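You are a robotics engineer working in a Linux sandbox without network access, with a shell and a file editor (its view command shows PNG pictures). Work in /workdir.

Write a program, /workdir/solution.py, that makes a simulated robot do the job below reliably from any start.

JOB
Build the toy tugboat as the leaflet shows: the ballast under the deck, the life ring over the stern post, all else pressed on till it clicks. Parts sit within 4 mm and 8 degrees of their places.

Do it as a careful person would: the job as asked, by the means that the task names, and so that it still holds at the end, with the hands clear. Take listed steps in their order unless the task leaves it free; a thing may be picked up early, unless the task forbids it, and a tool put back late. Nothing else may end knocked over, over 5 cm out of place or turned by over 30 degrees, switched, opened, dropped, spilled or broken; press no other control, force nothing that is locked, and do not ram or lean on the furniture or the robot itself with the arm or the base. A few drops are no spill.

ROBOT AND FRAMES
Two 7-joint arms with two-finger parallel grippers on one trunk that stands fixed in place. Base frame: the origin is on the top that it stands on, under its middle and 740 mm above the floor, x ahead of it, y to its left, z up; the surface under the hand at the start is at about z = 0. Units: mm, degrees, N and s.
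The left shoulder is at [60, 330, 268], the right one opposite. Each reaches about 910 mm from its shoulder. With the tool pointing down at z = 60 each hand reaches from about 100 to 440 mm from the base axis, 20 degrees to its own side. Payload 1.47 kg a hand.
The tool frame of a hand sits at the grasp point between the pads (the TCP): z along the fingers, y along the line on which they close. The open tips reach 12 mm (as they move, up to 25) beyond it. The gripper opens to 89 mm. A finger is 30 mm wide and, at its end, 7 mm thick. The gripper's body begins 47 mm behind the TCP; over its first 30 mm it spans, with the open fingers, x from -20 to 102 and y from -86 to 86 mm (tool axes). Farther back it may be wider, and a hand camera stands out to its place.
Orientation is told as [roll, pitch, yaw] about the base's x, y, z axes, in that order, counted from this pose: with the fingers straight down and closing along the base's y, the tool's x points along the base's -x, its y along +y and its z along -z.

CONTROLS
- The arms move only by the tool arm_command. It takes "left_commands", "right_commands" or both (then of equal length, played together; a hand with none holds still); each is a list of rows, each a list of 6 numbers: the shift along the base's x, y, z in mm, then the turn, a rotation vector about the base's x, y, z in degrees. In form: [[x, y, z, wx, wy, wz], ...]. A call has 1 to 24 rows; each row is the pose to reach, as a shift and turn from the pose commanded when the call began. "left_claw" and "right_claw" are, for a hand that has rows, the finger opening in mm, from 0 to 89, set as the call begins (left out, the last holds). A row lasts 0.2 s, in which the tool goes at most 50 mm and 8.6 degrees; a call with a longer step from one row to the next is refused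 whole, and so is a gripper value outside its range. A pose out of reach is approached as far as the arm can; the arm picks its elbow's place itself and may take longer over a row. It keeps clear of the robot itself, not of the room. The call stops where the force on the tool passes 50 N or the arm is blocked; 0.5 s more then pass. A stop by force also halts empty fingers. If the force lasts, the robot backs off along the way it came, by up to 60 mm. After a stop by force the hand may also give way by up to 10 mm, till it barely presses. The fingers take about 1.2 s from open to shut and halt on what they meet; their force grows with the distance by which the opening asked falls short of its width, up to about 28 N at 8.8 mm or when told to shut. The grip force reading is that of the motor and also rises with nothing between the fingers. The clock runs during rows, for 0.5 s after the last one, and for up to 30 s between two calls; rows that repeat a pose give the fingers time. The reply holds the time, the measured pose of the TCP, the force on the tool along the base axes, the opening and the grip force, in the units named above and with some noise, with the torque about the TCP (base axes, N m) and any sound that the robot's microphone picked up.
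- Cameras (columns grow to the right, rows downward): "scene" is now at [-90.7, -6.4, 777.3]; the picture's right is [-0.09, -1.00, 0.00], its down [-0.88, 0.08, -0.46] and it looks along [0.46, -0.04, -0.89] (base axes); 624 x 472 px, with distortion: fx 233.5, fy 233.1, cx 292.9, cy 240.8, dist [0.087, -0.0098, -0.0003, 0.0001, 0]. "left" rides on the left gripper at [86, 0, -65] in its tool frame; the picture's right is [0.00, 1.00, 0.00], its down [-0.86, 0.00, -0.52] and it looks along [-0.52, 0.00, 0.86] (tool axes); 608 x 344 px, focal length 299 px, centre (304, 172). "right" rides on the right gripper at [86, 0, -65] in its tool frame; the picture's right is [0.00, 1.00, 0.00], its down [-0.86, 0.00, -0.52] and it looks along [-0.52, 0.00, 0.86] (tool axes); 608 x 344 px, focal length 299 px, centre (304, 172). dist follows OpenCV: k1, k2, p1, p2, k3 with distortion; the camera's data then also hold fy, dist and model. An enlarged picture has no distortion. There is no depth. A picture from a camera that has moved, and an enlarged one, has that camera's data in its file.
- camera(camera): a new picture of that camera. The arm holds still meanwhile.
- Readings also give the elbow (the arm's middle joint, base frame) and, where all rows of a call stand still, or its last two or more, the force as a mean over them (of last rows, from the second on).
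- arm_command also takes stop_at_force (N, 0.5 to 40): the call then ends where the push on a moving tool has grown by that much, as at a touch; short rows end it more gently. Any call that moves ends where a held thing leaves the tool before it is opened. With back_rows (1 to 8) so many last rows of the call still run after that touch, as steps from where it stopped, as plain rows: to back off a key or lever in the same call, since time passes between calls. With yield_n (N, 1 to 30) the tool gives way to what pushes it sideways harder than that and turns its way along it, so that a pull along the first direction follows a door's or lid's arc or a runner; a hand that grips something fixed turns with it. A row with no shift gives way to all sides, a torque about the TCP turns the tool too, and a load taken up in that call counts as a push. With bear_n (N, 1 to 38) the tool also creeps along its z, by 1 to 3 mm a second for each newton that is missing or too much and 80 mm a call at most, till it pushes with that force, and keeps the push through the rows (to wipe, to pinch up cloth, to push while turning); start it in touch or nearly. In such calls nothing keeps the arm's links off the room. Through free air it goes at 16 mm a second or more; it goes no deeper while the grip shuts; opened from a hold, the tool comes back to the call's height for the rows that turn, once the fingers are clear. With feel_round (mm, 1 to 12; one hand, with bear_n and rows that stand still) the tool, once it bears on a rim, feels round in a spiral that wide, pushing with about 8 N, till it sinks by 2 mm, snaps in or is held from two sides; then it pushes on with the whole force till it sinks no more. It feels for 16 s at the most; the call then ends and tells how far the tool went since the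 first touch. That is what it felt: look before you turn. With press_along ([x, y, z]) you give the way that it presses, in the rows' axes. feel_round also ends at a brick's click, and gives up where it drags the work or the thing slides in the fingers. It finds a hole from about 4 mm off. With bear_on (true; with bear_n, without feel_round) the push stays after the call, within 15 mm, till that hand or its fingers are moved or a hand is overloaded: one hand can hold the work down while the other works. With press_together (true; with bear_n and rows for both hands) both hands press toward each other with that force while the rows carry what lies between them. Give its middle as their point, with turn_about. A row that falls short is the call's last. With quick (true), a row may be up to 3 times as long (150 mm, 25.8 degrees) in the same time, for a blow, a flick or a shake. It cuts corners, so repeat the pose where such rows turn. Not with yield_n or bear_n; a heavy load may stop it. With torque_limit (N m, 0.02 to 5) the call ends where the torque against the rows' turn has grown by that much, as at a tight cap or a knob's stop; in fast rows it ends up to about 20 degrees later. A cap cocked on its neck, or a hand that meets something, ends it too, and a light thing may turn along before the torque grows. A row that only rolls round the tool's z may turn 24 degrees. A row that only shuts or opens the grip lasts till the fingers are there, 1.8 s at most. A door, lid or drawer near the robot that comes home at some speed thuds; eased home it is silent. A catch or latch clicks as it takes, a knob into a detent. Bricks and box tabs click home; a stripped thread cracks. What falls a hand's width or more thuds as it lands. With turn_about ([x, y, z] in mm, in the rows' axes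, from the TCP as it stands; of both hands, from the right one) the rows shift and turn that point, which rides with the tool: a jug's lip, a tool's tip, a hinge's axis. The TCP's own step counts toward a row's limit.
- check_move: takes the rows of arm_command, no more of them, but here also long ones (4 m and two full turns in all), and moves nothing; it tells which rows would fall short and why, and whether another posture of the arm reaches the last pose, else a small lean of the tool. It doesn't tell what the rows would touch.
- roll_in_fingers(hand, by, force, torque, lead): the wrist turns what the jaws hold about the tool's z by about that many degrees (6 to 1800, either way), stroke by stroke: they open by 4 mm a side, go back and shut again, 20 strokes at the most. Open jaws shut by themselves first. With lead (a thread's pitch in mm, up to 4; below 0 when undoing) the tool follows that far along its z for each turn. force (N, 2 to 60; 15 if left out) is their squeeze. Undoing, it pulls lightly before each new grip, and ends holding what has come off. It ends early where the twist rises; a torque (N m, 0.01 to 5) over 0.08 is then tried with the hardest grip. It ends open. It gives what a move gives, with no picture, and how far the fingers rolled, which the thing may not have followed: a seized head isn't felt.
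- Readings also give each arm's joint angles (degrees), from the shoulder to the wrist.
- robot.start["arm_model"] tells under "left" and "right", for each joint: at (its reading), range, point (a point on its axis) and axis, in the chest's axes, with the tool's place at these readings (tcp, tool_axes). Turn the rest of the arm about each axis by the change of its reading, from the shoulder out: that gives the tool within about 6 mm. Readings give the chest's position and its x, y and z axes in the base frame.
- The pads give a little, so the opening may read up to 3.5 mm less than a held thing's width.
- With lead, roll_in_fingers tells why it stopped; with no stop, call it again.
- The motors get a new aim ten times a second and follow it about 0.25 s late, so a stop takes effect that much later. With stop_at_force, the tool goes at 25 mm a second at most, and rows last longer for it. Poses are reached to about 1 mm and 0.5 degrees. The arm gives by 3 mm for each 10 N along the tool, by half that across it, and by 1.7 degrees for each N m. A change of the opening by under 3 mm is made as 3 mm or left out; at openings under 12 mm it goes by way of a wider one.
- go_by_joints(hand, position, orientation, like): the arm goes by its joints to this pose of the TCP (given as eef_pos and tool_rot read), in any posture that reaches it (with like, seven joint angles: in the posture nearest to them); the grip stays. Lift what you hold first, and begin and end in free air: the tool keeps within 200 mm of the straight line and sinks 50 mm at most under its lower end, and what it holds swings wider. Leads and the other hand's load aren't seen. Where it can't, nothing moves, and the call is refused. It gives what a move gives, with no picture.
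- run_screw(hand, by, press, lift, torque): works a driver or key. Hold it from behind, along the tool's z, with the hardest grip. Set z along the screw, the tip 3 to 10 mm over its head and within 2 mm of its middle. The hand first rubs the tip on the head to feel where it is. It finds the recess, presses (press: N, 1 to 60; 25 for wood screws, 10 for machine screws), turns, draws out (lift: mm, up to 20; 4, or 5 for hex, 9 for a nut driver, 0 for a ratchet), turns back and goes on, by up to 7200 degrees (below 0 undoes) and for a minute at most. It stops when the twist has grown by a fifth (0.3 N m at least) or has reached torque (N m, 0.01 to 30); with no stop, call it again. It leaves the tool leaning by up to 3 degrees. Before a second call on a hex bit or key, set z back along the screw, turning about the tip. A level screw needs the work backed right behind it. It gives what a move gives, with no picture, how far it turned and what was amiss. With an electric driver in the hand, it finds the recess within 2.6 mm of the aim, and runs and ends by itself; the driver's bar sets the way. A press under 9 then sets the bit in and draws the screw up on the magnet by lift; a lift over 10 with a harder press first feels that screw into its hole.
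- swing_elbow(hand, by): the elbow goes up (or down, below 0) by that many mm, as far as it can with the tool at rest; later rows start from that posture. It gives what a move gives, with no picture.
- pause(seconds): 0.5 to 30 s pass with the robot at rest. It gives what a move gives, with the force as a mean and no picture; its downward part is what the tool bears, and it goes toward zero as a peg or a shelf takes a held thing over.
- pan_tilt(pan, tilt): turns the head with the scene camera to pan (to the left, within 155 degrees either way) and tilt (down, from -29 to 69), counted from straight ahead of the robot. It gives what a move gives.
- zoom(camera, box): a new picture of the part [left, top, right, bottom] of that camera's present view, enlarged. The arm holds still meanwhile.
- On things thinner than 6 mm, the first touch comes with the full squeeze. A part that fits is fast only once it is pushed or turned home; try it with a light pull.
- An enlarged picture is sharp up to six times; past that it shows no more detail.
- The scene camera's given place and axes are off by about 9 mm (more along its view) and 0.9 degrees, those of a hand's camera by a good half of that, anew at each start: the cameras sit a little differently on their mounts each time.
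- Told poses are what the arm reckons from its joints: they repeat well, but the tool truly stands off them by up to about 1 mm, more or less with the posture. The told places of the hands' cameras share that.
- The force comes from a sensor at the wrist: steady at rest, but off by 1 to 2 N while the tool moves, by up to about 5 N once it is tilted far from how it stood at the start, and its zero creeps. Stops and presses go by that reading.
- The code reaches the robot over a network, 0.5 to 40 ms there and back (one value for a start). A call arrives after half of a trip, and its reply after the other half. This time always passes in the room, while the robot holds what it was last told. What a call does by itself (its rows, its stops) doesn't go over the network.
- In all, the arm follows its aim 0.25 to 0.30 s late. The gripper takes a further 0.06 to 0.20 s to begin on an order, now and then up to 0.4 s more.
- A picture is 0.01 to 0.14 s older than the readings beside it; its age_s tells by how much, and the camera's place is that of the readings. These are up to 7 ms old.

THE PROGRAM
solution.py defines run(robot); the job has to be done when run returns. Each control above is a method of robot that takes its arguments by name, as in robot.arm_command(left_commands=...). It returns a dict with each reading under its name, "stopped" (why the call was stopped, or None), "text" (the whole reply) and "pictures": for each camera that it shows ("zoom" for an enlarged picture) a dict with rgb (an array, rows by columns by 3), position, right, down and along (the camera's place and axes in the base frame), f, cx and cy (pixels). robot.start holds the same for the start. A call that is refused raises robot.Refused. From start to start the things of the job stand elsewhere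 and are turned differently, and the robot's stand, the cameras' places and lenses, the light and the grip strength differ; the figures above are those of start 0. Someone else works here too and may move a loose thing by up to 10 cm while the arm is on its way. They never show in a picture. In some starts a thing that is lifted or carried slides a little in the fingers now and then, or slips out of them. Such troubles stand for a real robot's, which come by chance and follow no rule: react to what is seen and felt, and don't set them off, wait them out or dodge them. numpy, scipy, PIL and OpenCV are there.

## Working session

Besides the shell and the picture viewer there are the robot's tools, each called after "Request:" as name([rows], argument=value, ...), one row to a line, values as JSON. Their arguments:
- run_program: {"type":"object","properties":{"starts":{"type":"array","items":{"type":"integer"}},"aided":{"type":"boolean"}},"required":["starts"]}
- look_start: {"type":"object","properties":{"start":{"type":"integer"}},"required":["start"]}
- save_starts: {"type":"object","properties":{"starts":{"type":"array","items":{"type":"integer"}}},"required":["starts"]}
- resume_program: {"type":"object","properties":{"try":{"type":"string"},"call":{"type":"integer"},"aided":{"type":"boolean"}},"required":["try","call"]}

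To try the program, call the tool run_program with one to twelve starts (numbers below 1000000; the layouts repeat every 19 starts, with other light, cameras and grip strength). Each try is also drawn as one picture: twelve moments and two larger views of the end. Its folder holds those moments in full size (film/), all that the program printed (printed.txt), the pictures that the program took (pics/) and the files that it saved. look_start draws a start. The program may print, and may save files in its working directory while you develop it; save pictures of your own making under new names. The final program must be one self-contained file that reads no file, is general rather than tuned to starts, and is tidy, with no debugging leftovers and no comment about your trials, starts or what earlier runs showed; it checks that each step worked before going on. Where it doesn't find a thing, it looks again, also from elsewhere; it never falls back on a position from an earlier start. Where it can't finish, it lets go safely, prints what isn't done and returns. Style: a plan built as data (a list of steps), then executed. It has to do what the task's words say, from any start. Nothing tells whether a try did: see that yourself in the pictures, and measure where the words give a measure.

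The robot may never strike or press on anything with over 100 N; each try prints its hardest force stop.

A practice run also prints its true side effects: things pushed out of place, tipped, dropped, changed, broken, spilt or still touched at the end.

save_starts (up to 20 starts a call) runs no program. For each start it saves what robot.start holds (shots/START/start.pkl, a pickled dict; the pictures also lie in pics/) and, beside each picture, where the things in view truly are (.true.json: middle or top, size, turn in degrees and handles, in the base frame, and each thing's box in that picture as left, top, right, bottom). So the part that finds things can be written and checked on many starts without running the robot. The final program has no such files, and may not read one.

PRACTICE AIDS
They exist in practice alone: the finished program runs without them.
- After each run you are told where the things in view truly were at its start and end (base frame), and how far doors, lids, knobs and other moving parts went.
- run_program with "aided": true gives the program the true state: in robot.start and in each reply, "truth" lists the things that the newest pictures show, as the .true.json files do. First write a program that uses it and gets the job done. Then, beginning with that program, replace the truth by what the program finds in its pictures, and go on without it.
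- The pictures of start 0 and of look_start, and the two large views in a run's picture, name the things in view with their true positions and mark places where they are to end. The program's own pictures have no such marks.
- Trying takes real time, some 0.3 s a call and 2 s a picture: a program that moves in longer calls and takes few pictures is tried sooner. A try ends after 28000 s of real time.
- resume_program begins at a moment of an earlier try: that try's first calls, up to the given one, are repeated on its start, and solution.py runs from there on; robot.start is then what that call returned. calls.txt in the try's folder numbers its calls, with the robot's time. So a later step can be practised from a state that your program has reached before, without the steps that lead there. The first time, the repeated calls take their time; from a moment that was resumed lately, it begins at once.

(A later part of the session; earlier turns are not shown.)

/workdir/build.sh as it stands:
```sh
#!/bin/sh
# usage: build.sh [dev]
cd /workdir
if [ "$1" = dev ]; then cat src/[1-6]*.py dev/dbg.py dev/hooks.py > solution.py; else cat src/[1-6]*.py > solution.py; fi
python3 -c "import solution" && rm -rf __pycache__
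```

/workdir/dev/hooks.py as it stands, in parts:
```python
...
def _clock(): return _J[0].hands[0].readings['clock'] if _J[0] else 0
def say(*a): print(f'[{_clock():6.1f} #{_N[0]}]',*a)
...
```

```bash
cd /workdir && cat src/36_relief.py src/38_arm.py src/40_hand.py src/42_planning.py src/50_table.py
```

```text
# ---------------------------------------------------------------- what stands in the way

TALLEST = 280.0    # the height taken for whatever no picture has shown to be free
MAP_CORNER, MAP_CELLS, CELL = np.array([-210.0, -840.0]), (760, 1120), 1.5


def carve(sights):
    """How high unknown things may stand: space is free where a camera saw through it to the ground."""
    step, levels = 8, np.arange(10.0, TALLEST, 20.0)
    axes = [corner + CELL * step * (np.arange(cells // step) + 0.5) for corner, cells in zip(MAP_CORNER, MAP_CELLS)]
    points = grid(*axes, levels)
    taken = np.ones(len(points), bool)
    for sight in sights:
        clear = morph(sight.ground, cv2.MORPH_CLOSE, 28 * sight.scale)
        pixels = sight.view.project(points)
        seen = np.flatnonzero(sight.view.inside(pixels))
        columns, rows = pixels[seen].round().astype(int).T
        taken[seen[clear[rows, columns]]] = False
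    heights = 20.0 * np.cumprod(taken.reshape(len(axes[0]), len(axes[1]), -1), axis=2).sum(2)
    return np.kron(heights, np.ones((step, step))).astype(np.float32)


class Relief:
    """Heights over the table: as they are, and spread sideways by 10 and by 30 mm."""

    def __init__(self, unknown, things):
        self.exact = unknown.copy()
        for thing, pose in things:
            for body in thing.shape:
                self.paint(body, carry(pose, body.points))
        self.spread = cv2.dilate(self.exact, cv2.getStructuringElement(cv2.MORPH_ELLIPSE, (15, 15)))
        self.wide = cv2.dilate(self.spread, cv2.getStructuringElement(cv2.MORPH_ELLIPSE, (27, 27)))

    def paint(self, body, points):
        cells = (points[:, :2] - MAP_CORNER) / CELL
        low = np.clip(cells.min(0).astype(int), 0, MAP_CELLS)
        high = np.clip(cells.max(0).astype(int) + 1, 0, MAP_CELLS)
        window = self.exact[low[0]:high[0], low[1]:high[1]]
        planes = ConvexHull(cells).equations
        middles = grid(*(np.arange(a, b) + 0.5 for a, b in zip(low, high)))
        covered = (middles @ planes[:, :2].T + planes[:, 2] <= 0).all(1).reshape(window.shape)
        top = points[:, 2].max()
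        if isinstance(body, Solid):
            window[covered] = np.maximum(window[covered], top)
        elif body.floor is not None:
            window[covered & (window <= top + 0.5)] = body.floor

    @staticmethod
    def under(heights, points):
        cells = np.clip(((points[..., :2] - MAP_CORNER) / CELL).astype(int), 0, np.array(MAP_CELLS) - 1)
        return heights[cells[..., 0], cells[..., 1]]

    def headroom(self, heights, points):
        """By how much each set of points stays above the heights."""
        return (points[..., 2] - self.under(heights, points)).min(-1)


# ---------------------------------------------------------------- what an arm can reach

OUTWARD = np.diag([1.0, -1.0, -1.0])


def wrap(angles):
    return (np.asarray(angles) + 180.0) % 360.0 - 180.0


class Arm:
    """An arm's joints. A stance is a pose of its tool told round its foot: radius, bearing and height of
    the TCP, then twist (0: the camera outermost), tilt (above 0: the camera dips) and roll."""

    def __init__(self, start, side):
        model = start["arm_model"][side]
        chest, tool = frame(start["chest position"]), frame(model["tcp"])
        chest[:3, :3], tool[:3, :3] = np.transpose(start["chest axes"]), np.transpose(model["tool_axes"])
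        self.at, self.limits = np.array(model["at"]), np.array(model["range"])
        self.points, self.axes = carry(chest, model["point"]), unit(np.array(model["axis"]) @ chest[:3, :3].T)
        self.tool, self.foot = chest @ tool, self.points[0] * [1, 1, 0]

    def poses(self, stances):
        radius, bearing, height, twist, tilt, roll = np.moveaxis(np.asarray(stances, float), -1, 0)
        poses = np.tile(np.eye(4), np.shape(radius) + (1, 1))
        angles = np.stack([bearing + twist, tilt, roll], -1)
        poses[..., :3, :3] = Rotation.from_euler("ZYX", angles, degrees=True).as_matrix() @ OUTWARD
        poses[..., :3, 3] = self.foot + np.stack(
            [radius * np.cos(np.radians(bearing)), radius * np.sin(np.radians(bearing)), height], -1)
        return poses

    def stances(self, poses):
        x, y, height = np.moveaxis(poses[..., :3, 3] - self.foot, -1, 0)
        yaw, tilt, roll = Rotation.from_matrix(poses[..., :3, :3] @ OUTWARD).as_euler("ZYX", degrees=True).T
        bearing = np.degrees(np.arctan2(y, x))
        return np.stack([np.hypot(x, y), bearing, height, wrap(yaw - bearing), tilt, roll], -1)

    def forward(self, joints):
        """The tool's poses, and the joints' points and axes, for rows of joint angles."""
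        link, points, axes = np.tile(np.eye(4), (len(joints), 1, 1)), [], []
        for angle, point, axis in zip((joints - self.at).T, self.points, self.axes):
            points.append(link[:, :3, :3] @ point + link[:, :3, 3])
            axes.append(link[:, :3, :3] @ axis)
            step = np.tile(np.eye(4), (len(joints), 1, 1))
            step[:, :3, :3] = Rotation.from_rotvec(np.outer(angle, axis), degrees=True).as_matrix()
            step[:, :3, 3] = point - step[:, :3, :3] @ point
            link = link @ step
        return link @ self.tool, np.stack(points, 1), np.stack(axes, 1)

    def forearm(self, joints):
        """Points along the middle of the arm, from the elbow to the flange."""
        points = self.forward(joints)[1]
        return np.concatenate([np.linspace(points[:, k], points[:, k + 1], 6, axis=1) for k in (3, 5)], 1)

    def solve(self, poses):
        """Joint angles with the elbow up for tool poses, and by how much they fall short."""
        radius, bearing, _, twist, _, _ = self.stances(poses).T
        way, out = self.axes[0, 2], np.clip((radius - 200) / 500, 0, 1)
        joints = np.c_[way * bearing, 85 * out - 20, 0 * out, 175 - 125 * out, 0 * out, 5 + 60 * out, -way * twist]
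        for _ in range(30):
            tools, points, axes = self.forward(joints)
            turns = Rotation.from_matrix(poses[:, :3, :3] @ tools[:, :3, :3].transpose(0, 2, 1)).as_rotvec()
            errors = np.c_[poses[:, :3, 3] - tools[:, :3, 3], 300 * turns]
            rates = np.concatenate([np.cross(axes, tools[:, None, :3, 3] - points), 300 * axes], 2)
            rates *= np.array([1, 1, 0.5, 1, 1, 1, 1])[:, None]
            steps = rates @ np.linalg.solve(rates.transpose(0, 2, 1) @ rates + 400 * np.eye(6), errors[..., None])
            steps = np.degrees(steps[..., 0]) * [1, 1, 0.5, 1, 1, 1, 1]
            steps /= np.maximum(np.abs(steps).max(1, keepdims=True) / 20, 1)
            joints = np.clip(joints + steps, *self.limits.T)
        return joints, np.linalg.norm(errors, axis=1)

# ---------------------------------------------------------------- moving a hand

class Hand:
    """One arm with its gripper and camera."""

    def __init__(self, robot, readings, side):
        self.robot, self.readings, self.side = robot, readings, side
        self.arm, self.mount, self.clicks = Arm(robot.start, side), np.eye(4), 0
        self.bias_shift, self.bias_turn = np.zeros(3), np.eye(3)
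        self.learn_bias(View(robot.start["pictures"][side], self), 1.0)

    def reading(self, name):
        return np.array(self.readings[f"{self.side}_{name}"], float)

    @property
    def gap(self):
        return float(self.reading("finger_gap"))

    @property
    def joints(self):
        return self.reading("joint angles")

    @property
    def force(self):
        return self.reading("force")

    @property
    def pose(self):
        """The TCP, reckoned as the camera's place is."""
        pose = np.eye(4)
        turn = Rotation.from_euler("xyz", self.reading("tool_rot"), degrees=True).as_matrix()
        pose[:3, :3] = self.bias_turn @ turn @ DOWN[:3, :3]
        pose[:3, 3] = self.reading("eef_pos") + self.bias_shift
        return pose

    def learn_bias(self, view, weight):
        off = view.tool @ inverse(self.pose)
        self.bias_shift = self.bias_shift + weight * (view.tool - self.pose)[:3, 3]
        self.bias_turn = frame(turn=weight * turn_of(off))[:3, :3] @ self.bias_turn

    def call(self, control, **arguments):
        reply = getattr(self.robot, control)(**arguments)
        self.readings.update({key: value for key, value in reply.items() if key != "pictures"})
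        self.clicks += "snap" in reply["text"]
        return reply

    def command(self, rows, claw=None, **options):
        options[f"{self.side}_commands"] = np.round(rows, 3).tolist()
        if claw is not None:
            options[f"{self.side}_claw"] = float(claw)
        return self.call("arm_command", **options)

    def row_to(self, goal):
        here = self.pose
        return np.r_[goal[:3, 3] - here[:3, 3], turn_of(goal @ inverse(here))]

    def move(self, goal, pace=40.0, claw=None, **options):
        """Goes straight to a pose at `pace` mm a row. Gives the reply."""
        while True:
            row = self.row_to(goal)
            count = int(max(np.linalg.norm(row[:3]) / pace, np.linalg.norm(row[3:]) / 8.0)) + 1
            reply = self.command([row * (k + 1) / count for k in range(min(count, 24))], claw, **options)
            if count <= 24 or reply["stopped"] or np.linalg.norm(self.row_to(goal)) > np.linalg.norm(row) - 1:
                return reply

    def rows_through(self, poses):
        """The rows of one call that lead through poses; their turn may pass half a circle."""
        rows = np.array([self.row_to(pose) for pose in poses])
        for before, row in zip(rows, rows[1:]):
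            if np.linalg.norm(row[3:] - before[3:]) > 180:
                row[3:] -= 360 * unit(row[3:])
        return rows

    def follow(self, path, claw=None):
        """Goes along finely spaced poses as fast as rows allow. Gives whether it got to the end."""
        while True:
            rows, chosen, last = self.rows_through(path), [], np.zeros(6)
            for k, row in enumerate(rows):
                ahead = rows[min(k + 1, len(rows) - 1)] - last
                if k == len(rows) - 1 or np.linalg.norm(ahead[:3]) > 46 or np.linalg.norm(ahead[3:]) > 8.3:
                    chosen, last = chosen + [k], row
            chosen = chosen[:24]
            reply = self.command(rows[chosen], claw)
            if reply["stopped"] or distance(self.pose, path[chosen[-1]]) > 8:
                return False
            path = path[chosen[-1] + 1:]
            if not len(path):
                return True

    def can(self, poses):
        rows = np.round(self.rows_through(poses), 3).tolist()
        return "every row is in reach" in self.robot.check_move(**{f"{self.side}_commands": rows})["text"]

    def bear(self, force, **options):
        """Pushes straight down with that reading of the force."""
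        return self.command(np.zeros((4, 6)), bear_n=float(np.clip(force, 1, 38)), press_along=[0, 0, -1], **options)

    def grip(self, opening):
        return self.command([np.zeros(6)], opening)

    def look(self, at=None, size=None):
        """A picture; with points `at`, enlarged so that they and `size` mm around them fill it."""
        if at is None:
            view = View(self.call("camera", camera=self.side)["pictures"][self.side], self)
        else:
            lens = self.robot.start["pictures"][self.side]
            whole = np.array(lens["rgb"].shape[1::-1], float)
            local = carry(inverse(self.pose @ CAMERA_MOUNT @ self.mount), np.atleast_2d(at))
            depth = np.maximum(local[:, 2:], 40.0)
            pixels, rim = local[:, :2] / depth * lens["f"] + [lens["cx"], lens["cy"]], size / depth * lens["f"]
            low, high = np.clip((pixels - rim).min(0), 0, whole), np.clip((pixels + rim).max(0), 0, whole)
            extent = whole * np.clip(((high - low) / whole).max(), 0.2, 0.98)
            corner = np.clip((low + high - extent) / 2, 0, whole - extent)
            reply = self.call("zoom", camera=self.side, box=np.r_[corner, corner + extent].round(2).tolist())
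            view = View(reply["pictures"]["zoom"], self)
        self.learn_bias(view, 0.3)
        return view


# ---------------------------------------------------------------- choosing grasps and ways

OPEN_BY = 10.0    # how much wider than a part the fingers stand on their way to it
PAD_SETTINGS = [(0, 0), (180, 0), *product((-14, -7, 7, 14), (3,)),
                *product((-28, -21, -14, 14, 21, 28, *range(45, 180, 15), *range(-165, -30, 15)), (11,))]


@lru_cache(None)
def finger_points(gap, margin):
    """Points on both fingers, from closed on `gap` to opened a little, in the tool's frame."""
    back, x, out, side = grid((0, 4, 9, 15, 22, 30, 40), np.linspace(-1, 1, 9), (0, 0.5, 1), (-1, 1)).T
    y = gap / 2 + out * (OPEN_BY / 2 + 7 + 0.4 * back + margin)
    return np.c_[x * (FINGER_WIDTH / 2 + margin), side * y, finger_reach(gap) - back]


@lru_cache(None)
def body_points(gap):
    """Points on the gripper's links, body and camera and on the wrist, in the tool's frame."""
    half = max(58.0, (gap + OPEN_BY) / 2 + 42)
    return np.vstack([grid((-15, 15), (-half + 14, -gap / 2 - 12, gap / 2 + 12, half - 14), (-28,)),
                      grid((-20, 0, 20), np.linspace(-half, half, 11), (-47, -77)),
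                      grid((40, 56, 72, 88, 104), (-30, -10, 10, 30), (-45, -72, -100)),
                      *(np.c_[circle(45, corners=14), np.full(14, z)] for z in (-100, -135, -170, -210, -250))])


def strain(arm, poses, gap, relief):
    """How ill poses suit an arm with its fingers `gap` apart: without end where it falls short or hits a thing."""
    fingers, body = carry(poses, finger_points(gap, 1.0)), carry(poses, body_points(gap))
    free = (relief.headroom(relief.exact, fingers) > 0.4) & (relief.headroom(relief.spread, body) > 5)
    costs = np.full(len(poses), np.inf)
    if not free.any():
        return costs
    poses, body = poses[free], body[free]
    joints, shortfall = arm.solve(poses)
    radius = arm.stances(poses)[:, 0]
    slack = np.minimum(joints - arm.limits[:, 0], arm.limits[:, 1] - joints)
    other_foot = np.linalg.norm(poses[:, :2, 3] - arm.foot[:2] * [1, -1], axis=1)
    cost = (0.08 * np.degrees(np.arccos(np.clip(-poses[:, 2, 2], -1, 1))) + 0.5 * (joints[:, 6] / 90) ** 2
            + np.maximum(radius - 580, 0) / 60 + np.maximum(240 - other_foot, 0) / 20
            + np.maximum(8 - slack[:, :6].min(1), 0) / 3
            + 1.5 * (relief.headroom(relief.exact, carry(poses, finger_points(gap, 4.0))) < 0)
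            + 1.5 * (relief.headroom(relief.wide, body) < 15))
    clear = relief.headroom(relief.wide, arm.forearm(joints)) > 55
    costs[free] = np.where((shortfall < 1) & (slack[:, 6] > 12) & clear, cost, np.inf)
    return costs


def pad_place(part, grip, tilt, play):
    """Where the finger tips go on a grip's strip for a tilted tool, as (sideways, height), and how long a stretch
    of it lies within `play` of the pads' middle. Their corners stay off whatever the part could rest on."""
    sine, cosine = np.sin(np.radians(tilt)), np.cos(np.radians(tilt))
    ahead, across = np.array([sine, -cosine]), np.array([cosine, sine])
    rise = FINGER_WIDTH / 2 * abs(sine)
    tips = grid(np.arange(-16, 17), grip.low + rise + np.arange(-24, grip.high - grip.low + 12))
    corners = tips[:, None] + np.outer((-0.5, 0.5), FINGER_WIDTH * across)
    allowed = np.ones(len(tips), bool)
    if abs(tilt) <= 90:
        allowed &= corners[..., 1].min(1) >= grip.low - 0.01
    if abs(tilt) > 90:
        allowed &= corners[..., 1].max(1) <= part.height - 1
    if 30 < abs(tilt) < 150:
        allowed &= (np.sign(tilt) * corners[..., 0]).max(1) <= np.abs(part.points[:, :2]).max(0).min() - 1
    strip = grid((0,), np.arange(grip.low + 0.25, grip.high, 0.5)) - tips[:, None]
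    depth, side = -strip @ ahead, strip @ across
    covered = (depth >= 4 * sine ** 2) & (depth <= 30) & (np.abs(side) <= play + 0.1)
    stretch = np.minimum(0.5 * covered.sum(1), 16) * allowed
    best = np.argmax(stretch - 0.04 * (np.abs(side) * covered).max(1) - 0.03 * (depth * covered).max(1))
    return tips[best], stretch[best]


@dataclass(frozen=True, eq=False)
class Grasp:
    tool: np.ndarray    # the tool's pose in the part's frame
    width: float
    cost: float


@lru_cache(None)
def grasps_of(part):
    grasps = []
    for grip, (tilt, play) in product(part.grips, PAD_SETTINGS):
        (sideways, height), stretch = pad_place(part, grip, tilt, play)
        tool = frame((sideways, 0, height), (0, -tilt, 0)) @ DOWN @ frame((0, 0, -finger_reach(grip.width)))
        if stretch >= 3.5:
            cost = 1.5 * (1 - stretch / min(16, grip.high - grip.low)) + 0.04 * play
            grasps += [Grasp(level(grip.x, 0, 0, yaw) @ tool, grip.width, cost) for yaw in grip.yaws]
    return grasps


def grasp_strains(arm, grasps, poses, relief):
    """The strain of each grasp on a part in the pose that goes with it."""
    tools = poses @ np.array([grasp.tool for grasp in grasps])
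    widths, costs = np.array([grasp.width for grasp in grasps]), np.full(len(grasps), np.inf)
    sensible = (tools[:, 2, 2] < -0.05) & (np.abs(tools[:, 2, 1]) < 0.4)
    for width in set(widths[sensible]):
        chosen = sensible & (widths == width)
        costs[chosen] = strain(arm, tools[chosen], width, relief) + 10 * np.abs(tools[chosen, 2, 1])
    return costs


def transfers(arm, grasps, costs, goals, relief):
    """The best ways for grasps to put a part at one of the goals, as (cost, grasp, the part's pose)."""
    goals, able = np.array(goals), np.flatnonzero(np.isfinite(costs))
    pairs = grid(able, range(len(goals))).astype(int)
    if not len(pairs):
        return []
    tools = goals[pairs[:, 1]] @ np.array([grasp.tool for grasp in grasps])[pairs[:, 0]]
    order = np.argsort(costs[pairs[:, 0]] + 4 * (1 + tools[:, 2, 2]) + (arm.stances(tools)[:, 3] / 130) ** 2)
    found = []
    for batch in np.array_split(pairs[order[:6000]], 1 + min(len(pairs), 6000) // 500):
        totals = costs[batch[:, 0]] + grasp_strains(arm, [grasps[k] for k in batch[:, 0]], goals[batch[:, 1]], relief)
        found += [(total, grasps[k], goals[j]) for total, (k, j) in zip(totals, batch) if total < np.inf]
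        if len(found) > 150:
            break
    return found


def routes(arm, start, end, points, relief, floor):
    """Ways from pose to pose on which the tool's points pass over everything and over `floor`; the best first."""
    first, last = arm.stances(np.array([start, end]))
    t = np.linspace(0, 1, 41)
    line = start[:2, 3] + np.outer(t, end[:2, 3] - start[:2, 3]) - arm.foot[:2]
    straight, found = np.linspace(first, last, len(t)), []
    straight[:, 0], straight[:, 1] = np.hypot(*line.T), np.degrees(np.arctan2(line[:, 1], line[:, 0]))
    for middle_radius in (None, 240, 320, 420, 520):
        stances = straight.copy() if middle_radius is None else np.linspace(first, last, len(t))
        if middle_radius is not None:
            stances[:, 0] += (middle_radius - stances[:, 0]) * np.minimum(1, 1.3 * np.sin(np.pi * t))
        along = np.r_[0, np.cumsum(np.linalg.norm(np.diff(arm.poses(stances)[:, :2, 3], axis=0), axis=1))]
        swept = carry(arm.poses(stances), points)
        needed = stances[:, 2] + (np.maximum(relief.under(relief.spread, swept) + 15, floor) - swept[..., 2]).max(1)
        needed = np.maximum(needed, np.maximum(np.r_[needed[1:], 0], np.r_[0, needed[:-1]]))
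        apart = np.abs(along - along[:, None]) + 100 * np.abs(t - t[:, None])
        stances[:, 2] = np.maximum(stances[:, 2], (needed - apart + np.minimum(apart, 30)).max(1))
        joints, shortfall = arm.solve(arm.poses(stances[::2]))
        if shortfall.max() < 1 and relief.headroom(relief.wide, arm.forearm(joints)).min() > 55:
            fine = np.transpose([np.interp(np.linspace(0, 1, 201), t, column) for column in stances.T])
            found.append((along[-1] + 3 * stances[:, 2].max(), arm.poses(fine)))
    return [way for _, way in sorted(found, key=lambda route: route[0])]


def vantages(arm, point, reach, tilts):
    """Poses of the tool from which its camera has a point before it, `reach` away and clear of the fingers."""
    twist, tilt = grid(np.arange(-150, 151, 15), tilts).T
    poses = arm.poses(np.c_[np.tile(arm.stances(frame(point))[:3], (len(twist), 1)), twist, tilt, 0 * tilt])
    poses[:, :3, 3] -= poses[:, :3, :3] @ carry(CAMERA_MOUNT, (0, -0.1 * reach, reach))
    return poses

# ---------------------------------------------------------------- what is known of the table

class Table:
    """Where the trays, the hull and the loose parts are, and which parts are on the boat."""

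    def __init__(self):
        self.unknown = np.full(MAP_CELLS, TALLEST, np.float32)
        self.trays, self.places, self.mounted = [], {}, []

    def seat(self, part):
        return self.places[HULL] @ frame(part.seat)

    def seats(self, part):
        return [self.seat(part) @ level(0, 0, 0, yaw) for yaw in part.same_at]

    def boat(self):
        if HULL not in self.places:
            return []
        return [(HULL, self.places[HULL])] + [(part, self.seat(part)) for part in self.mounted]

    def things(self, but=None):
        loose = [(thing, pose) for thing, pose in self.places.items() if thing is not HULL]
        return [(thing, pose) for thing, pose in self.boat() + loose if thing is not but]

    def around(self, thing):
        """The shapes that may hide a thing."""
        return [(other.shape, pose) for other, pose in self.things(thing)]

    def relief(self, but=None):
        return Relief(self.unknown, [(TRAY, pose) for pose in self.trays] + self.things(but))

    def top(self):
        """The height over which a hand passes the boat and all loose parts, wherever they stand."""
        return 12 + max([HULL.height] + [part.seat[2] + part.height for part in self.mounted])

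    def floors(self, thing):
        """A function that tells how high a thing rests at a place."""
        if thing in (HULL, TRAY):
            return lambda place: 0.0
        relief = Relief(0 * self.unknown, [(TRAY, pose) for pose in self.trays] + self.boat())
        spots = grid(range(-8, 9, 4), range(-8, 9, 4))
        return lambda place: float(np.median(relief.under(relief.exact, place[:2] + spots)))

    def notice(self, sights, but=None):
        """Takes note of whatever shows clearly in the pictures and isn't known to be there."""
        for thing in (TRAY, HULL, *PARTS):
            if thing is but or thing in self.mounted:
                continue
            floor = self.floors(thing)
            found = [(*sighting, sight.view) for sight in sights for sighting in sight.sightings(thing, floor)]
            found = [sighting for sighting in sorted(found, key=lambda s: -s[0]) if sighting[0] > 0.8]
            if thing is TRAY:
                self.notice_trays(found)
            elif found and not self.is_near(thing, found[0][1], 15):
                _, pose, view = found[0]
                self.places[thing] = self.headed(view, thing, pose)[0] if len(thing.same_at) == 1 else pose

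    def notice_trays(self, found):
        seen = []
        for _, pose, view in found:
            if all(distance(pose, other) > 150 for other in seen):
                seen.append(measure(view, TRAY, pose, ())[0])
        self.trays = seen + [old for old in self.trays if all(distance(old, new) > 150 for new in seen)]

    def is_near(self, thing, pose, within):
        return (thing in self.places and
                np.linalg.norm(carry(pose, thing.middle) - carry(self.places[thing], thing.middle)) < within)

    def headed(self, view, thing, pose):
        """Measures hull or deck, whichever end is the bow."""
        return max((measure(view, thing, pose @ level(0, 0, 0, yaw), ()) for yaw in (0, 180)), key=lambda f: f[1])

    def spots(self, part, near, feet):
        """A few free places on the table where a part can be put down and taken anew."""
        relief, places = self.relief(part), grid(range(100, 640, 20), range(-560, 570, 20))
        radius = np.abs(part.points[:, :2]).max() + 10
        around = places[:, None] + np.vstack([circle(radius), circle(radius / 2)])
        reach = np.linalg.norm(places[:, None] - np.array(feet)[:, :2], axis=2)
        costs = (np.linalg.norm(places - near[:2], axis=1) + np.linalg.norm(places - self.places[HULL][:2, 3], axis=1)
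                 + 6 * np.maximum(260 - reach.min(1), 0) + 2 * np.maximum(reach.max(1) - 560, 0)
                 + relief.under(relief.wide, places[:, None] + circle(90)).mean(1) * 3)
        chosen = []
        for place in places[np.argsort(costs)][relief.under(relief.wide, around).max(1)[np.argsort(costs)] == 0]:
            if len(chosen) < 4 and all(np.linalg.norm(place - other) > 70 for other in chosen):
                chosen.append(place)
        return chosen
```

```bash
cd /workdir && cat src/60_job.py
```

```text
# ---------------------------------------------------------------- the job

PARKED = (380, 80, 350, 0, 0, 0)
LOOKOUTS = [(radius, bearing, 400, 0, -25, 0) for radius, bearing in ((270, 30), (470, -5), (330, -55), (250, -15))]


class Setback(Exception):
    """Something didn't go as planned. The step is taken up anew."""


@dataclass
class Load:
    """A part in a hand; `held` is its pose in the tool's frame."""
    hand: Hand
    part: Thing
    width: float
    held: np.ndarray
    misses: int = 0

    @property
    def points(self):
        return carry(self.held, self.part.points)


class Job:
    def __init__(self, robot):
        readings = dict(robot.start)
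        self.hands = [Hand(robot, readings, side) for side in ("left", "right")]
        self.table, self.load, self.sights, self.hints = Table(), None, [], {}

    # ------------------------------------------------------------ getting about

    def stance(self, hand, stance):
        """A stance of the left arm as a pose of either hand."""
        return hand.arm.poses(np.multiply(stance, [1, np.sign(hand.arm.foot[1]), 1, 1, 1, 1]))

    def is_parked(self, hand):
        return distance(hand.pose, self.stance(hand, PARKED)) < 30

    def park(self, hand):
        if not self.is_parked(hand):
            self.travel(hand, self.stance(hand, PARKED), alone=False)

    def make_way(self, hand):
        for other in self.hands:
            if other is not hand:
                self.park(other)

    def outline(self, hand, gap=None, load=None):
        """The points of a hand and of what it holds, which may slide a little."""
        gap = min(round(hand.gap if gap is None else gap), 79)
        if load is None:
            load = self.load.points if self.load and self.load.hand is hand else np.zeros((0, 3))
        return np.vstack([finger_points(gap, 1.0)[::5], body_points(gap), load, load + [0, 0, 6]])

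    def find_way(self, hand, legs, relief):
        """A way for the first of some legs, if the arm can go them all.

        A leg is the pose at its end, the pose to which the tool sinks from there, and the hand's points."""
        start, marks, ways = hand.pose, [], []
        for end, goal, points in legs:
            found = routes(hand.arm, start, end, points, relief, self.table.top())[:3]
            way = next((way for way in found if hand.can([*marks, *way[::25], goal])), None)
            if way is None:
                return None
            start, marks, ways = goal, [*marks, *way[::25], goal], [*ways, way]
        return ways[0]

    def go(self, hand, way, end, claw=None):
        """Rises to a way, follows it and sinks to its end."""
        arrived = distance(hand.pose, way[0]) < 3 or not hand.move(way[0], pace=25)["stopped"]
        arrived = arrived and hand.follow(way, claw)
        arrived = arrived and (distance(hand.pose, end) < 3 or not hand.move(end, pace=25)["stopped"])
        self.check_load()
        if not arrived or distance(hand.pose, end) > 6:
            raise Setback(f"the {hand.side} hand fell short of its aim")

    def travel(self, hand, end, alone=True):
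        if alone:
            self.make_way(hand)
        way = self.find_way(hand, [(end, end, self.outline(hand))], self.table.relief())
        if way is None:
            raise Setback(f"the {hand.side} hand has no free way")
        self.go(hand, way, end)

    def visit(self, hand, poses, costs):
        """Goes to the best of some poses that the hand can get to."""
        self.make_way(hand)
        relief = self.table.relief()
        costs = costs + strain(hand.arm, poses, min(round(hand.gap), 79), relief)
        for pose in poses[np.argsort(costs)[:min(10, np.isfinite(costs).sum())]]:
            way = self.find_way(hand, [(pose, pose, self.outline(hand))], relief)
            if way is not None:
                return self.go(hand, way, pose)
        raise Setback(f"the {hand.side} hand can't get to where it has to")

    def look_at(self, hand, point, reach, twist=0, tilts=(-30, -15, 0)):
        poses = vantages(hand.arm, point, reach, tilts)
        self.visit(hand, poses, np.abs(hand.arm.stances(poses)[:, 3] - twist) / 20)

    def hand_for(self, point):
        if self.load:
            return self.load.hand
        return min(self.hands, key=lambda hand: abs(np.linalg.norm((point - hand.arm.foot)[:2]) - 330)
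                   + 150 * self.is_parked(hand))

    # ------------------------------------------------------------ finding things

    def survey(self):
        """Looks over the whole table."""
        sights = []
        for hand in [self.load.hand] if self.load else sorted(self.hands, key=self.is_parked):
            for stance in LOOKOUTS:
                self.travel(hand, self.stance(hand, stance))
                sights.append(Sight(hand.look()))
        if not self.load:
            self.sights, self.table.unknown = sights, carve(sights)
        self.table.notice(sights, self.load and self.load.part)

    def search(self, thing):
        """Makes sure that a thing's place is known: looks where it last was, then everywhere."""
        if thing not in self.table.places and thing in self.hints:
            hand = self.hand_for(self.hints[thing])
            self.look_at(hand, self.hints.pop(thing), 380, tilts=(-30, -15))
            self.table.notice([Sight(hand.look())], self.load and self.load.part)
        if thing not in self.table.places:
            self.survey()
        if thing not in self.table.places:
            raise Setback(f"the {thing.name} is nowhere to be seen")

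    def lose(self, thing, why):
        self.hints[thing] = self.table.places.pop(thing)[:3, 3] * [1, 1, 0]
        raise Setback(why)

    def hidden_by(self, hand, thing):
        """The shapes that may hide a thing from a hand's camera."""
        load = self.load
        return self.table.around(thing) + ([(load.part.shape, hand.pose @ load.held)] if load else [])

    def locate(self, hand, thing):
        """Measures a loose thing closely from where the hand is, however it lies."""
        table, known = self.table, self.table.places[thing]
        sight = Sight(hand.look())
        guesses = []
        for _, pose in sight.sightings(thing, table.floors(thing)):
            if len(guesses) < 5 and all(angle_between(pose, other) > 35 for other in guesses):
                guesses.append(pose)
        view = hand.look(carry(guesses[0] if guesses else known, thing.points), 12)
        others = self.hidden_by(hand, thing)
        pose, share = max((measure(view, thing, guess, others) for guess in (known, *guesses)), key=lambda f: f[1])
        if share < 0.6:
            self.lose(thing, f"the {thing.name} isn't where it was")
        table.places[thing] = min((pose @ level(0, 0, 0, yaw) for yaw in thing.same_at),
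                                  key=lambda turned_pose: angle_between(turned_pose, known))
        if thing is not HULL:
            table.notice([sight], thing)

    def track_hull(self, hand):
        """Measures the hull anew. Gives the picture."""
        hull = self.table.places[HULL]
        hull = level(*hull[:2, 3], 0, yaw_of(hull))
        view = hand.look(np.vstack([carry(pose, thing.points) for thing, pose in self.table.boat()]), 10)
        pose, share = measure(view, HULL, hull, self.hidden_by(hand, HULL))
        if share < 0.75:
            self.lose(HULL, "the hull isn't where it was")
        self.table.places[HULL] = pose
        return view

    def calibrate(self, side):
        """Finds how a hand's camera sits on its mount, from the hull as seen from three sides."""
        hand = next(hand for hand in self.hands if hand.side == side)
        self.search(HULL)
        hull, views = self.table.places[HULL], []
        for twist in (0, -100, 100):
            self.look_at(hand, carry(hull, HULL.middle), 230, twist, tilts=(0,))
            views.append(hand.look(carry(hull, HULL.points), 25))
        hand.mount = np.eye(4)
        pose, share = fit(views, HULL.shape, level(*hull[:2, 3], 0, yaw_of(hull)), [8, 8, 0.3, 0.1, 0.1, 5],
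                          reaches=(16, 12, 8, 5, 3, 2, 1.2, 0.8, 0.6), mount=[4, 4, 4, 0.6, 0.6, 0.6])
        if share < 0.8:
            hand.mount = np.eye(4)
            self.lose(HULL, "the hull didn't show alike from all sides")
        self.table.places[HULL] = level(*pose[:3, 3], yaw_of(pose))

    def chart(self):
        """Reads the survey's pictures again, now that the cameras are known."""
        self.table.unknown, self.table.places = carve(self.sights), {HULL: self.table.places[HULL]}
        self.table.notice(self.sights, HULL)

    # ------------------------------------------------------------ taking and putting

    def check_load(self):
        load = self.load
        if load and load.hand.gap < load.width - 4:
            self.load, self.hints[load.part] = None, load.hand.pose[:3, 3] * [1, 1, 0]
            load.hand.grip(89)
            load.hand.call("pause", seconds=1.5)
            raise Setback(f"the {load.part.name} slipped out of the fingers")

    def goal_sets(self, part, near, mount=True):
        """Where a part is to go: its seat; failing that, a free spot from which it can be taken better."""
        if mount:
            yield self.table.seats(part)
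        spots = self.table.spots(part, near, [hand.arm.foot for hand in self.hands])
        upright = [level(0, 0, 0, yaw) for yaw in range(0, 360, 30)]
        for poses in (upright, [pose for pose in part.lyings if 45 < lean_of(pose) < 135][::2]):
            if spots and poses:
                yield [shifted(pose, (*spot, 0)) for spot in spots for pose in poses]

    def above(self, part, goal):
        """A part's pose over a goal, clear of the boat."""
        lowest = carry(goal, part.points)[:, 2].min()
        return raised(goal, max(self.table.top() + 6 - lowest, part.entry + 22))

    def choose_grasp(self, part):
        """The hand and grasp that suit a part's place and its goal best, with the way there."""
        place, grasps, relief = self.table.places[part], grasps_of(part), self.table.relief(part)
        costs = {hand: grasp_strains(hand.arm, grasps, place, relief) + [grasp.cost for grasp in grasps]
                 + 0.7 * self.is_parked(hand) for hand in self.hands}
        for goals in self.goal_sets(part, place[:3, 3]):
            options = [(*option, hand) for hand in self.hands
                       for option in transfers(hand.arm, grasps, costs[hand], goals, relief)]
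            refused = []
            for _, grasp, goal, hand in sorted(options, key=lambda option: option[0]):
                take, put = place @ grasp.tool, goal @ grasp.tool
                if len(refused) > 15 or any(hand is other and angle_between(take, a) < 16 and distance(put, b) < 50
                                            and angle_between(put, b) < 31 for other, a, b in refused):
                    continue
                self.make_way(hand)
                carried = self.outline(hand, grasp.width, carry(inverse(grasp.tool), part.points))
                way = self.find_way(hand, [(raised(take, 60), take, self.outline(hand, grasp.width)),
                                           (self.above(part, goal) @ grasp.tool, put, carried)], relief)
                if way is not None:
                    return hand, grasp, way
                refused.append((hand, take, put))
        self.lose(part, f"no hand can take the {part.name} where it lies")

    def fetch(self, part):
        table = self.table
        self.search(part)
        hand, grasp, way = self.choose_grasp(part)
        planned = table.places[part] @ grasp.tool
        self.go(hand, way, raised(planned, 60), grasp.width + OPEN_BY)
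        self.locate(hand, part)
        place = table.places[part]
        take = place @ grasp.tool
        if (distance(take, planned) > 15 or angle_between(take, planned) > 20
                or np.isinf(grasp_strains(hand.arm, [grasp], place, table.relief(part))[0])):
            raise Setback(f"the {part.name} needs another grasp")
        hand.move(raised(take, 45), pace=15)
        if hand.move(take, stop_at_force=5)["stopped"] and distance(hand.pose, take) > 2:
            hand.move(raised(hand.pose, 50), pace=20)
            raise Setback(f"the fingers met something beside the {part.name}")
        hand.grip(0)
        view = hand.look(carry(place, part.points), 6)
        pose, share = measure(view, part, place, table.around(part), 2.0)
        if abs(hand.gap - grasp.width) > 1.6:
            self.let_go(hand, grasp.width + OPEN_BY)
            raise Setback(f"the fingers didn't close on the {part.name} as they should")
        self.load = Load(hand, part, grasp.width, inverse(view.tool) @ (pose if share > 0.5 else place))
        del table.places[part]

    def let_go(self, hand, opening):
        hand.grip(opening)
        self.load = None
        hand.move(raised(hand.pose, max(50, self.table.top() + 25 - hand.pose[2, 3])), pace=20)

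    def deliver(self, mount=True):
        """Takes the load to its seat or, failing that, to a free spot."""
        load = self.load
        hand, part, relief = load.hand, load.part, self.table.relief()
        grasp = Grasp(inverse(load.held), load.width, 0)
        for goals in self.goal_sets(part, hand.pose[:3, 3], mount and load.misses < 3):
            options = sorted(transfers(hand.arm, [grasp], np.zeros(1), goals, relief), key=lambda option: option[0])
            for _, _, goal in options[:8]:
                end = self.above(part, goal) @ grasp.tool
                way = self.find_way(hand, [(end, goal @ grasp.tool, self.outline(hand, load.width))], relief)
                if way is not None:
                    self.go(hand, way, end)
                    return self.insert(goal) if distance(goal, self.table.seat(part)) < 1 else self.put_down(goal)
        raise Setback(f"there is no way on with the {part.name}")

    def follow_slip(self):
        """Measures where the load now sits in the fingers."""
        load = self.load
        view = load.hand.look(carry(load.hand.pose, load.points), 12)
        pose, share = measure_slip(view, load.part, view.tool @ load.held, self.table.around(load.part))
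        if share > 0.6:
            load.held = inverse(view.tool) @ pose
        self.check_load()

    def put_down(self, goal):
        load = self.load
        hand = load.hand
        self.follow_slip()
        hand.move(raised(goal, 15) @ inverse(load.held), pace=15)
        hand.move(raised(goal, -8) @ inverse(load.held), stop_at_force=4)
        self.check_load()
        self.table.places[load.part] = goal
        self.let_go(hand, load.width + OPEN_BY)

    def insert(self, goal):
        """Lowers the load onto its seat and presses it home."""
        load, table = self.load, self.table
        hand, part = load.hand, load.part
        on_hull = inverse(table.places[HULL]) @ goal
        if part is DECK:
            hand.move(hand.pose @ frame((0, self.free_side(hand), 0)))
        self.track_hull(hand)
        self.follow_slip()
        goal = table.places[HULL] @ on_hull @ inverse(load.held)
        hand.move(raised(goal, hand.pose[2, 3] - goal[2, 3]), pace=25)
        hand.move(raised(goal, part.entry + 8), pace=15)
        clicks, idle = hand.clicks, hand.force[2]
        hand.move(raised(goal, -8), stop_at_force=8)
        self.check_load()
        if hand.pose[2, 3] - goal[2, 3] > 4 and load.misses:
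            hand.bear(idle + 8, feel_round=3)
        if hand.pose[2, 3] - goal[2, 3] > 4 and hand.clicks == clicks:
            hand.move(raised(hand.pose, part.entry + 10), pace=15)
            load.misses += 1
            raise Setback(f"the {part.name} didn't go onto its seat")
        if part.clicks:
            self.press(hand, idle, clicks, (20, 28))
        self.let_go(hand, load.width + 7)
        self.hints[part] = goal[:3, 3] * [1, 1, 0]
        self.check_seat(hand, part)
        if part.clicks and hand.clicks == clicks:
            self.press_from_above(hand, part)
        table.mounted.append(part)

    def free_side(self, hand):
        sides = np.array([hand.pose @ frame((0, side, 0)) for side in (-70, 70)])
        return (-70, 70)[np.argmin(strain(hand.arm, sides, self.load.width, self.table.relief()))]

    def press(self, hand, idle, clicks, forces):
        """Pushes harder and harder till it clicks or the fingers slide, then eases off."""
        height = hand.pose[2, 3]
        for force in forces:
            if hand.clicks > clicks or hand.pose[2, 3] < height - 6:
                break
            hand.bear(idle + force)
        if hand.force[2] > idle + 5:
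            hand.bear(idle + 2)

    def press_from_above(self, hand, part):
        """Presses a part home with the tips of the shut fingers."""
        crown = carry(self.table.seat(part), (12, 0, 14) if part is DECK else (0, 0, part.height))
        twist, tilt = grid(np.arange(-150, 151, 15), (-14, -7, 0, 7, 14, 21, 28)).T
        poses = hand.arm.poses(np.c_[np.tile(hand.arm.stances(frame(crown))[:3], (len(twist), 1)), twist, tilt, 0 * tilt])
        tips = np.c_[np.sign(tilt) * (FINGER_WIDTH / 2 - 1), 0 * tilt, 0 * tilt + finger_reach(0)]
        poses[:, :3, 3] -= (poses[:, :3, :3] @ tips[..., None])[..., 0]
        hand.grip(0)
        costs = strain(hand.arm, poses + frame((0, 0, 1)) - np.eye(4), 0, self.table.relief())
        before = self.table.places[HULL]
        self.visit(hand, poses + frame((0, 0, 45)) - np.eye(4), costs + np.abs(twist - hand.arm.stances(hand.pose)[3]) / 60)
        goal = raised(hand.pose, -45)
        self.track_hull(hand)
        goal = self.table.places[HULL] @ inverse(before) @ goal
        hand.move(raised(goal, 12), pace=15)
        clicks, idle = hand.clicks, hand.force[2]
        hand.move(raised(goal, -4), stop_at_force=5)
        self.press(hand, idle, clicks, (20, 28, 38))
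        hand.move(raised(goal, 60), pace=20, claw=60)
        self.check_seat(hand, part)
        if hand.clicks == clicks:
            print(f"The {part.name} made no click.")

    def check_seat(self, hand, part):
        view = self.track_hull(hand)
        seat = self.table.seat(part)
        pose, share = fit([view], part.shape, seat, [0.5, 0.5, 3, 0.5, 0.5, 1], self.table.around(part))
        if share < 0.55 or distance(pose, seat) > 3.5:
            raise Setback(f"the {part.name} isn't on its seat")

    # ------------------------------------------------------------ the steps

    def clear(self):
        """Takes both hands out of the way."""
        for hand in sorted(self.hands, key=lambda hand: -abs(hand.pose[1, 3])):
            self.park(hand)

    def mount(self, part):
        for _ in range(4):
            self.search(HULL)
            if not self.load:
                self.fetch(part)
            self.deliver()
            if part in self.table.mounted:
                return
        raise Setback(f"the {part.name} can't be taken to its seat")


PLAN = [
    (Job.clear,),
    (Job.survey,),
    (Job.calibrate, "right"),
    (Job.calibrate, "left"),
    (Job.chart,),
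    *((Job.mount, part) for part in PARTS),
    (Job.clear,),
]


def run(robot):
    job = Job(robot)
    for action, *arguments in PLAN:
        for _ in range(10):
            try:
                action(job, *arguments)
                break
            except (Setback, robot.Refused) as setback:
                print(f"Setback: {setback}.")
        else:
            print("Not done:", ", ".join(part.name for part in PARTS if part not in job.table.mounted))
            return
    print("The tugboat is built.")
```

```bash
cd /workdir && cat dev/hooks.py dev/dbg.py dev/off.py; ls src dev runs | head -100
```

```text
# ---- development hooks
import time as _t, functools as _ft, traceback as _tb
_J=[None]; _N=[0]; _T0=_t.time()
def _clock(): return _J[0].hands[0].readings['clock'] if _J[0] else 0
def say(*a): print(f'[{_clock():6.1f} #{_N[0]}]',*a)
def _wrap(owner,name,after=None,before=None):
    f=owner[name] if isinstance(owner,dict) else getattr(owner,name)
    @_ft.wraps(f)
    def g(*a,**k):
        if before: before(*a,**k)
        r=f(*a,**k)
        if after: after(r,*a,**k)
        return r
    if isinstance(owner,dict): owner[name]=g
    else: setattr(owner,name,g)
_wrap(Job,'__init__',lambda r,s,robot:_J.__setitem__(0,s))
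def _called(r,h,control,**k):
    _N[0]+=1
    ex=[l for l in r['text'].split('\n') if l.startswith(('heard','stopped','the ')) and 'as much as was asked' not in l and control=='arm_command']
    if 'bear_n' in k or 'stop_at_force' in k or ex:
        say('   ',h.side,{a:b for a,b in k.items() if a in('bear_n','stop_at_force','feel_round')},'stop' if r['stopped'] else '',h.pose[:3,3].round(1),'F',h.force,'gap',h.gap,[e[:150] for e in ex])
    if 'truth' in r:
        for t in r['truth']: TRUE[t['name']]=t
TRUE={}
_wrap(Hand,'call',_called)
def _can(self,poses):
    _N[0]+=1
    t=self.robot.check_move(**{f"{self.side}_commands":np.round(self.rows_through(poses),3).tolist()})['text']
    if 'every row is in reach' not in t: say('    cannot',self.side,len(poses),t[:140].replace('\n',' '))
    return 'every row is in reach' in t
Hand.can=_can
def _pic(view,things,tag,**kw):
    overlay(view,[(t.shape,p) for t,p in things],f'{_N[0]:03d}_{tag}'.replace(' ','_'))
    keep(view,tag,n=_N[0],things=[(t.name,p) for t,p in things],**kw)
def _true(th):
    t=TRUE.get(NAMES[[k for k in THING if THING[k] is th][0]]); return (t['centre'],t['yaw'],t['tilt']) if t else ''
_M=[]
_wrap(globals(),'measure',lambda r,view,thing,*a,**k:_M.append((view,thing,*r)))
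_wrap(globals(),'measure_slip',lambda r,view,thing,pose,o:(say('  slip',thing.name,show6(inverse(pose)@r[0]),round(r[1],2)),_pic(view,[(thing,r[0])],'slip '+thing.name,before=pose)))
_F=[]
_wrap(globals(),'fit',lambda r,views,*a,**k:_F.append((views,*r)))
def _report(name,text):
    f=getattr(Job,name)
    def g(self,*a,**k):
        _M.clear(); _F.clear()
        try: return f(self,*a,**k)
        finally:
            try: text(self,*a,**k)
            except Exception as e: say('hook',name,repr(e))
    setattr(Job,name,g)
def _located(j,hand,thing):
    M=[m for m in _M if m[1] is thing]; v,_,p,q=max(M,key=lambda m:m[3]); say('  locate',thing.name,show(p),[round(float(m[3]),2) for m in M],_true(thing)); _pic(v,[(thing,p)],'locate '+thing.name)
_report('locate',_located)
def _tracked(j,hand):
    v,_,p,q=_M[-1]; say('  hull',show(p),round(q,2),_true(HULL)); _pic(v,[(HULL,p)]+[(t,p@frame(t.seat)) for t in j.table.mounted],'hull')
_report('track_hull',_tracked)
def _seat(j,hand,part):
    V,p,q=_F[-1]; say('  seat',part.name,show6(inverse(j.table.seat(part))@p),round(q,2),_true(part)); _pic(V[0],[(part,p)],'seat '+part.name)
_report('check_seat',_seat)
def _cal(j,side):
    V,p,q=_F[-1]; say('calibrate',side,show(p),round(q,2),show6(V[0].hand.mount),_true(HULL))
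    for v in V: keep(v,'cal')
_report('calibrate',_cal)
def _fetched(j,part):
    if j.load: v,_,p,q=_M[-1]; say('  held',part.name,round(q,2),'gap',j.load.hand.gap); _pic(v,[(part,p)],'held '+part.name)
_report('fetch',_fetched)
_wrap(Job,'choose_grasp',lambda r,j,part:say('==',part.name,r[0].side,r[0].arm.stances(j.table.places[part]@r[1].tool).round(),'w',r[1].width,'top',r[2][:,2,3].max().round()))
_wrap(Job,'insert',before=lambda j,goal:say('  insert',j.load.hand.arm.stances(goal@inverse(j.load.held)).round(1),j.load.hand.joints.round()))
_wrap(Job,'put_down',before=lambda j,goal:say('  put down',show(goal)))
_wrap(Job,'press_from_above',before=lambda j,h,p:say('  top press',p.name))
_wrap(Sight,'__init__',lambda r,s,v:keep(v,'sight',n=_N[0]))
PLAN=[(getattr(Job,a.__name__),*r) for a,*r in PLAN]
_run=run
def run(robot):
    try: _run(robot)
    except Exception: say(_tb.format_exc())
    finally:
        say('end, real',round(_t.time()-_T0)); 
        for e in LOG: e['rgb']=cv2.imencode('.png',e['rgb'])[1]
        dump()

import pickle as _pk
np.set_printoptions(precision=2,suppress=True,linewidth=200)
LOG=[]
def show(T): return np.r_[T[:3,3],yaw_of(T),lean_of(T)].round(2)
def show6(T): return np.r_[T[:3,3],turn_of(T)].round(2)
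def overlay(view,things,name,others=()):
    im=np.ascontiguousarray(view.rgb[:,:,::-1])
    for k,(shape,pose) in enumerate(things):
        try: _,px,_=view.outline(shape,pose,[t for j,t in enumerate(things) if j!=k]+list(others),2.)
        except Exception: continue
        for u in px: cv2.circle(im,tuple(np.round(u*16).astype(int).tolist()),10,[(255,255,0),(255,0,255),(0,255,0)][k%3],-1,cv2.LINE_AA,4)
    if name: cv2.imwrite(name+'.jpg',im)
    return im
def keep(view,tag,**kw):
    LOG.append(dict(tag=tag,side=view.hand.side,gap=view.gap,rgb=view.rgb,f=view.f,centre=view.centre,told=view.told,mount=view.hand.mount.copy(),**kw))
def dump(): _pk.dump(LOG,open('log.pkl','wb'))
NAMES={'hull':'tugboat hull','ballast':'ballast block','deck':'tugboat deck','funnel':'tugboat funnel','cabin':'tugboat cabin','sailor':'toy sailor','ring':'life ring','funnel top':'funnel top','wheelhouse':'wheelhouse','roof':'wheelhouse roof','lamp':'roof lamp'}
THING={'hull':HULL,'ballast':BALLAST,'deck':DECK,'funnel':FUNNEL,'cabin':CABIN,'sailor':SAILOR,'ring':RING,'funnel top':FUNNEL_TOP,'wheelhouse':WHEELHOUSE,'roof':ROOF,'lamp':LAMP}
import pickle,time,glob,sys
exec(''.join(open(f).read() for f in sorted(glob.glob('/workdir/src/[1-6]*.py'))))
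exec(open('/workdir/dev/dbg.py').read())
class FH:
    def __init__(s,side,mount,gap=89): s.side,s.mount,s.gap=side,mount,gap; s.white=np.ones(3)
def mkview(e,hand=None):
    h=hand or FH(e['side'],e['mount'].copy()); h.gap=e['gap']; T=e['told']
    return View(dict(rgb=e['rgb'],f=e['f'],cx=e['centre'][0]+.5,cy=e['centre'][1]+.5,right=T[:3,0],down=T[:3,1],along=T[:3,2],position=T[:3,3]),h)
def load(run):
    L=pickle.load(open(f'/workdir/runs/{run}/log.pkl','rb'))
    for e in L:
        if 'rgb' in e and e['rgb'].ndim<3: e['rgb']=cv2.imdecode(e['rgb'],1)
    return L
def tposes(T):
    P={}
    for n,m in NAMES.items():
        if m in T:
            t=T[m]; P[n]=level(*t['centre'][:2],0 if n=='hull' else 4.3,t['yaw'])
            if n=='hull': P[n]=P[n]@frame((-2,0,0))
            if n=='deck': P[n]=P[n]@frame((1,0,0))
    return P
dev:
base.py
c1.py
c2.py
c3.py
c4.py
dbg.py
dims.pkl
dims.py
dims2.pkl
dims2.py
e1.py
e2.py
e3.py
e4.py
e5.py
e6.py
e7.py
geo.py
h1.py
hooks.py
layouts.py
m1.py
m2.py
off.py
s1.py
s2.py
s3.py
s4.py
t_arm.py
truth1.py
viewlog.py

runs:
002_start1
003_start2
004_start1
005_start0
006_start1
007_start1
008_start1
009_start1
010_start1
011_start10
011_start12
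011_start16
011_start2
012_start19
012_start20
012_start21
012_start23
012_start24
012_start29
012_start32
012_start33
012_start34
012_start35
012_start36
012_start37

src:
10_geometry.py
20_toy.py
30_vision.py
34_colours.py
36_relief.py
38_arm.py
40_hand.py
42_planning.py
50_table.py
60_job.py
```

```bash
cd /workdir && python3 - <<'E'
s=open('dev/hooks.py').read()
s=s.replace("""def say(*a): print(f'[{_clock():6.1f} #{_N[0]}]',*a)""","""def say(*a):
    with open('trace.txt','a') as f: _print(f'[{_clock():6.1f} #{_N[0]}]',*a,file=f)
import builtins as _b
_print=_b.print
def print(*a): say('PRINT',*a); _print(f'[{_clock():.0f} #{_N[0]}]',*a)""")
s=s.replace("except Exception: say(_tb.format_exc())","except Exception: print(_tb.format_exc())")
open('dev/hooks.py','w').write(s)
E
./build.sh dev
```

```text
(no output)
```

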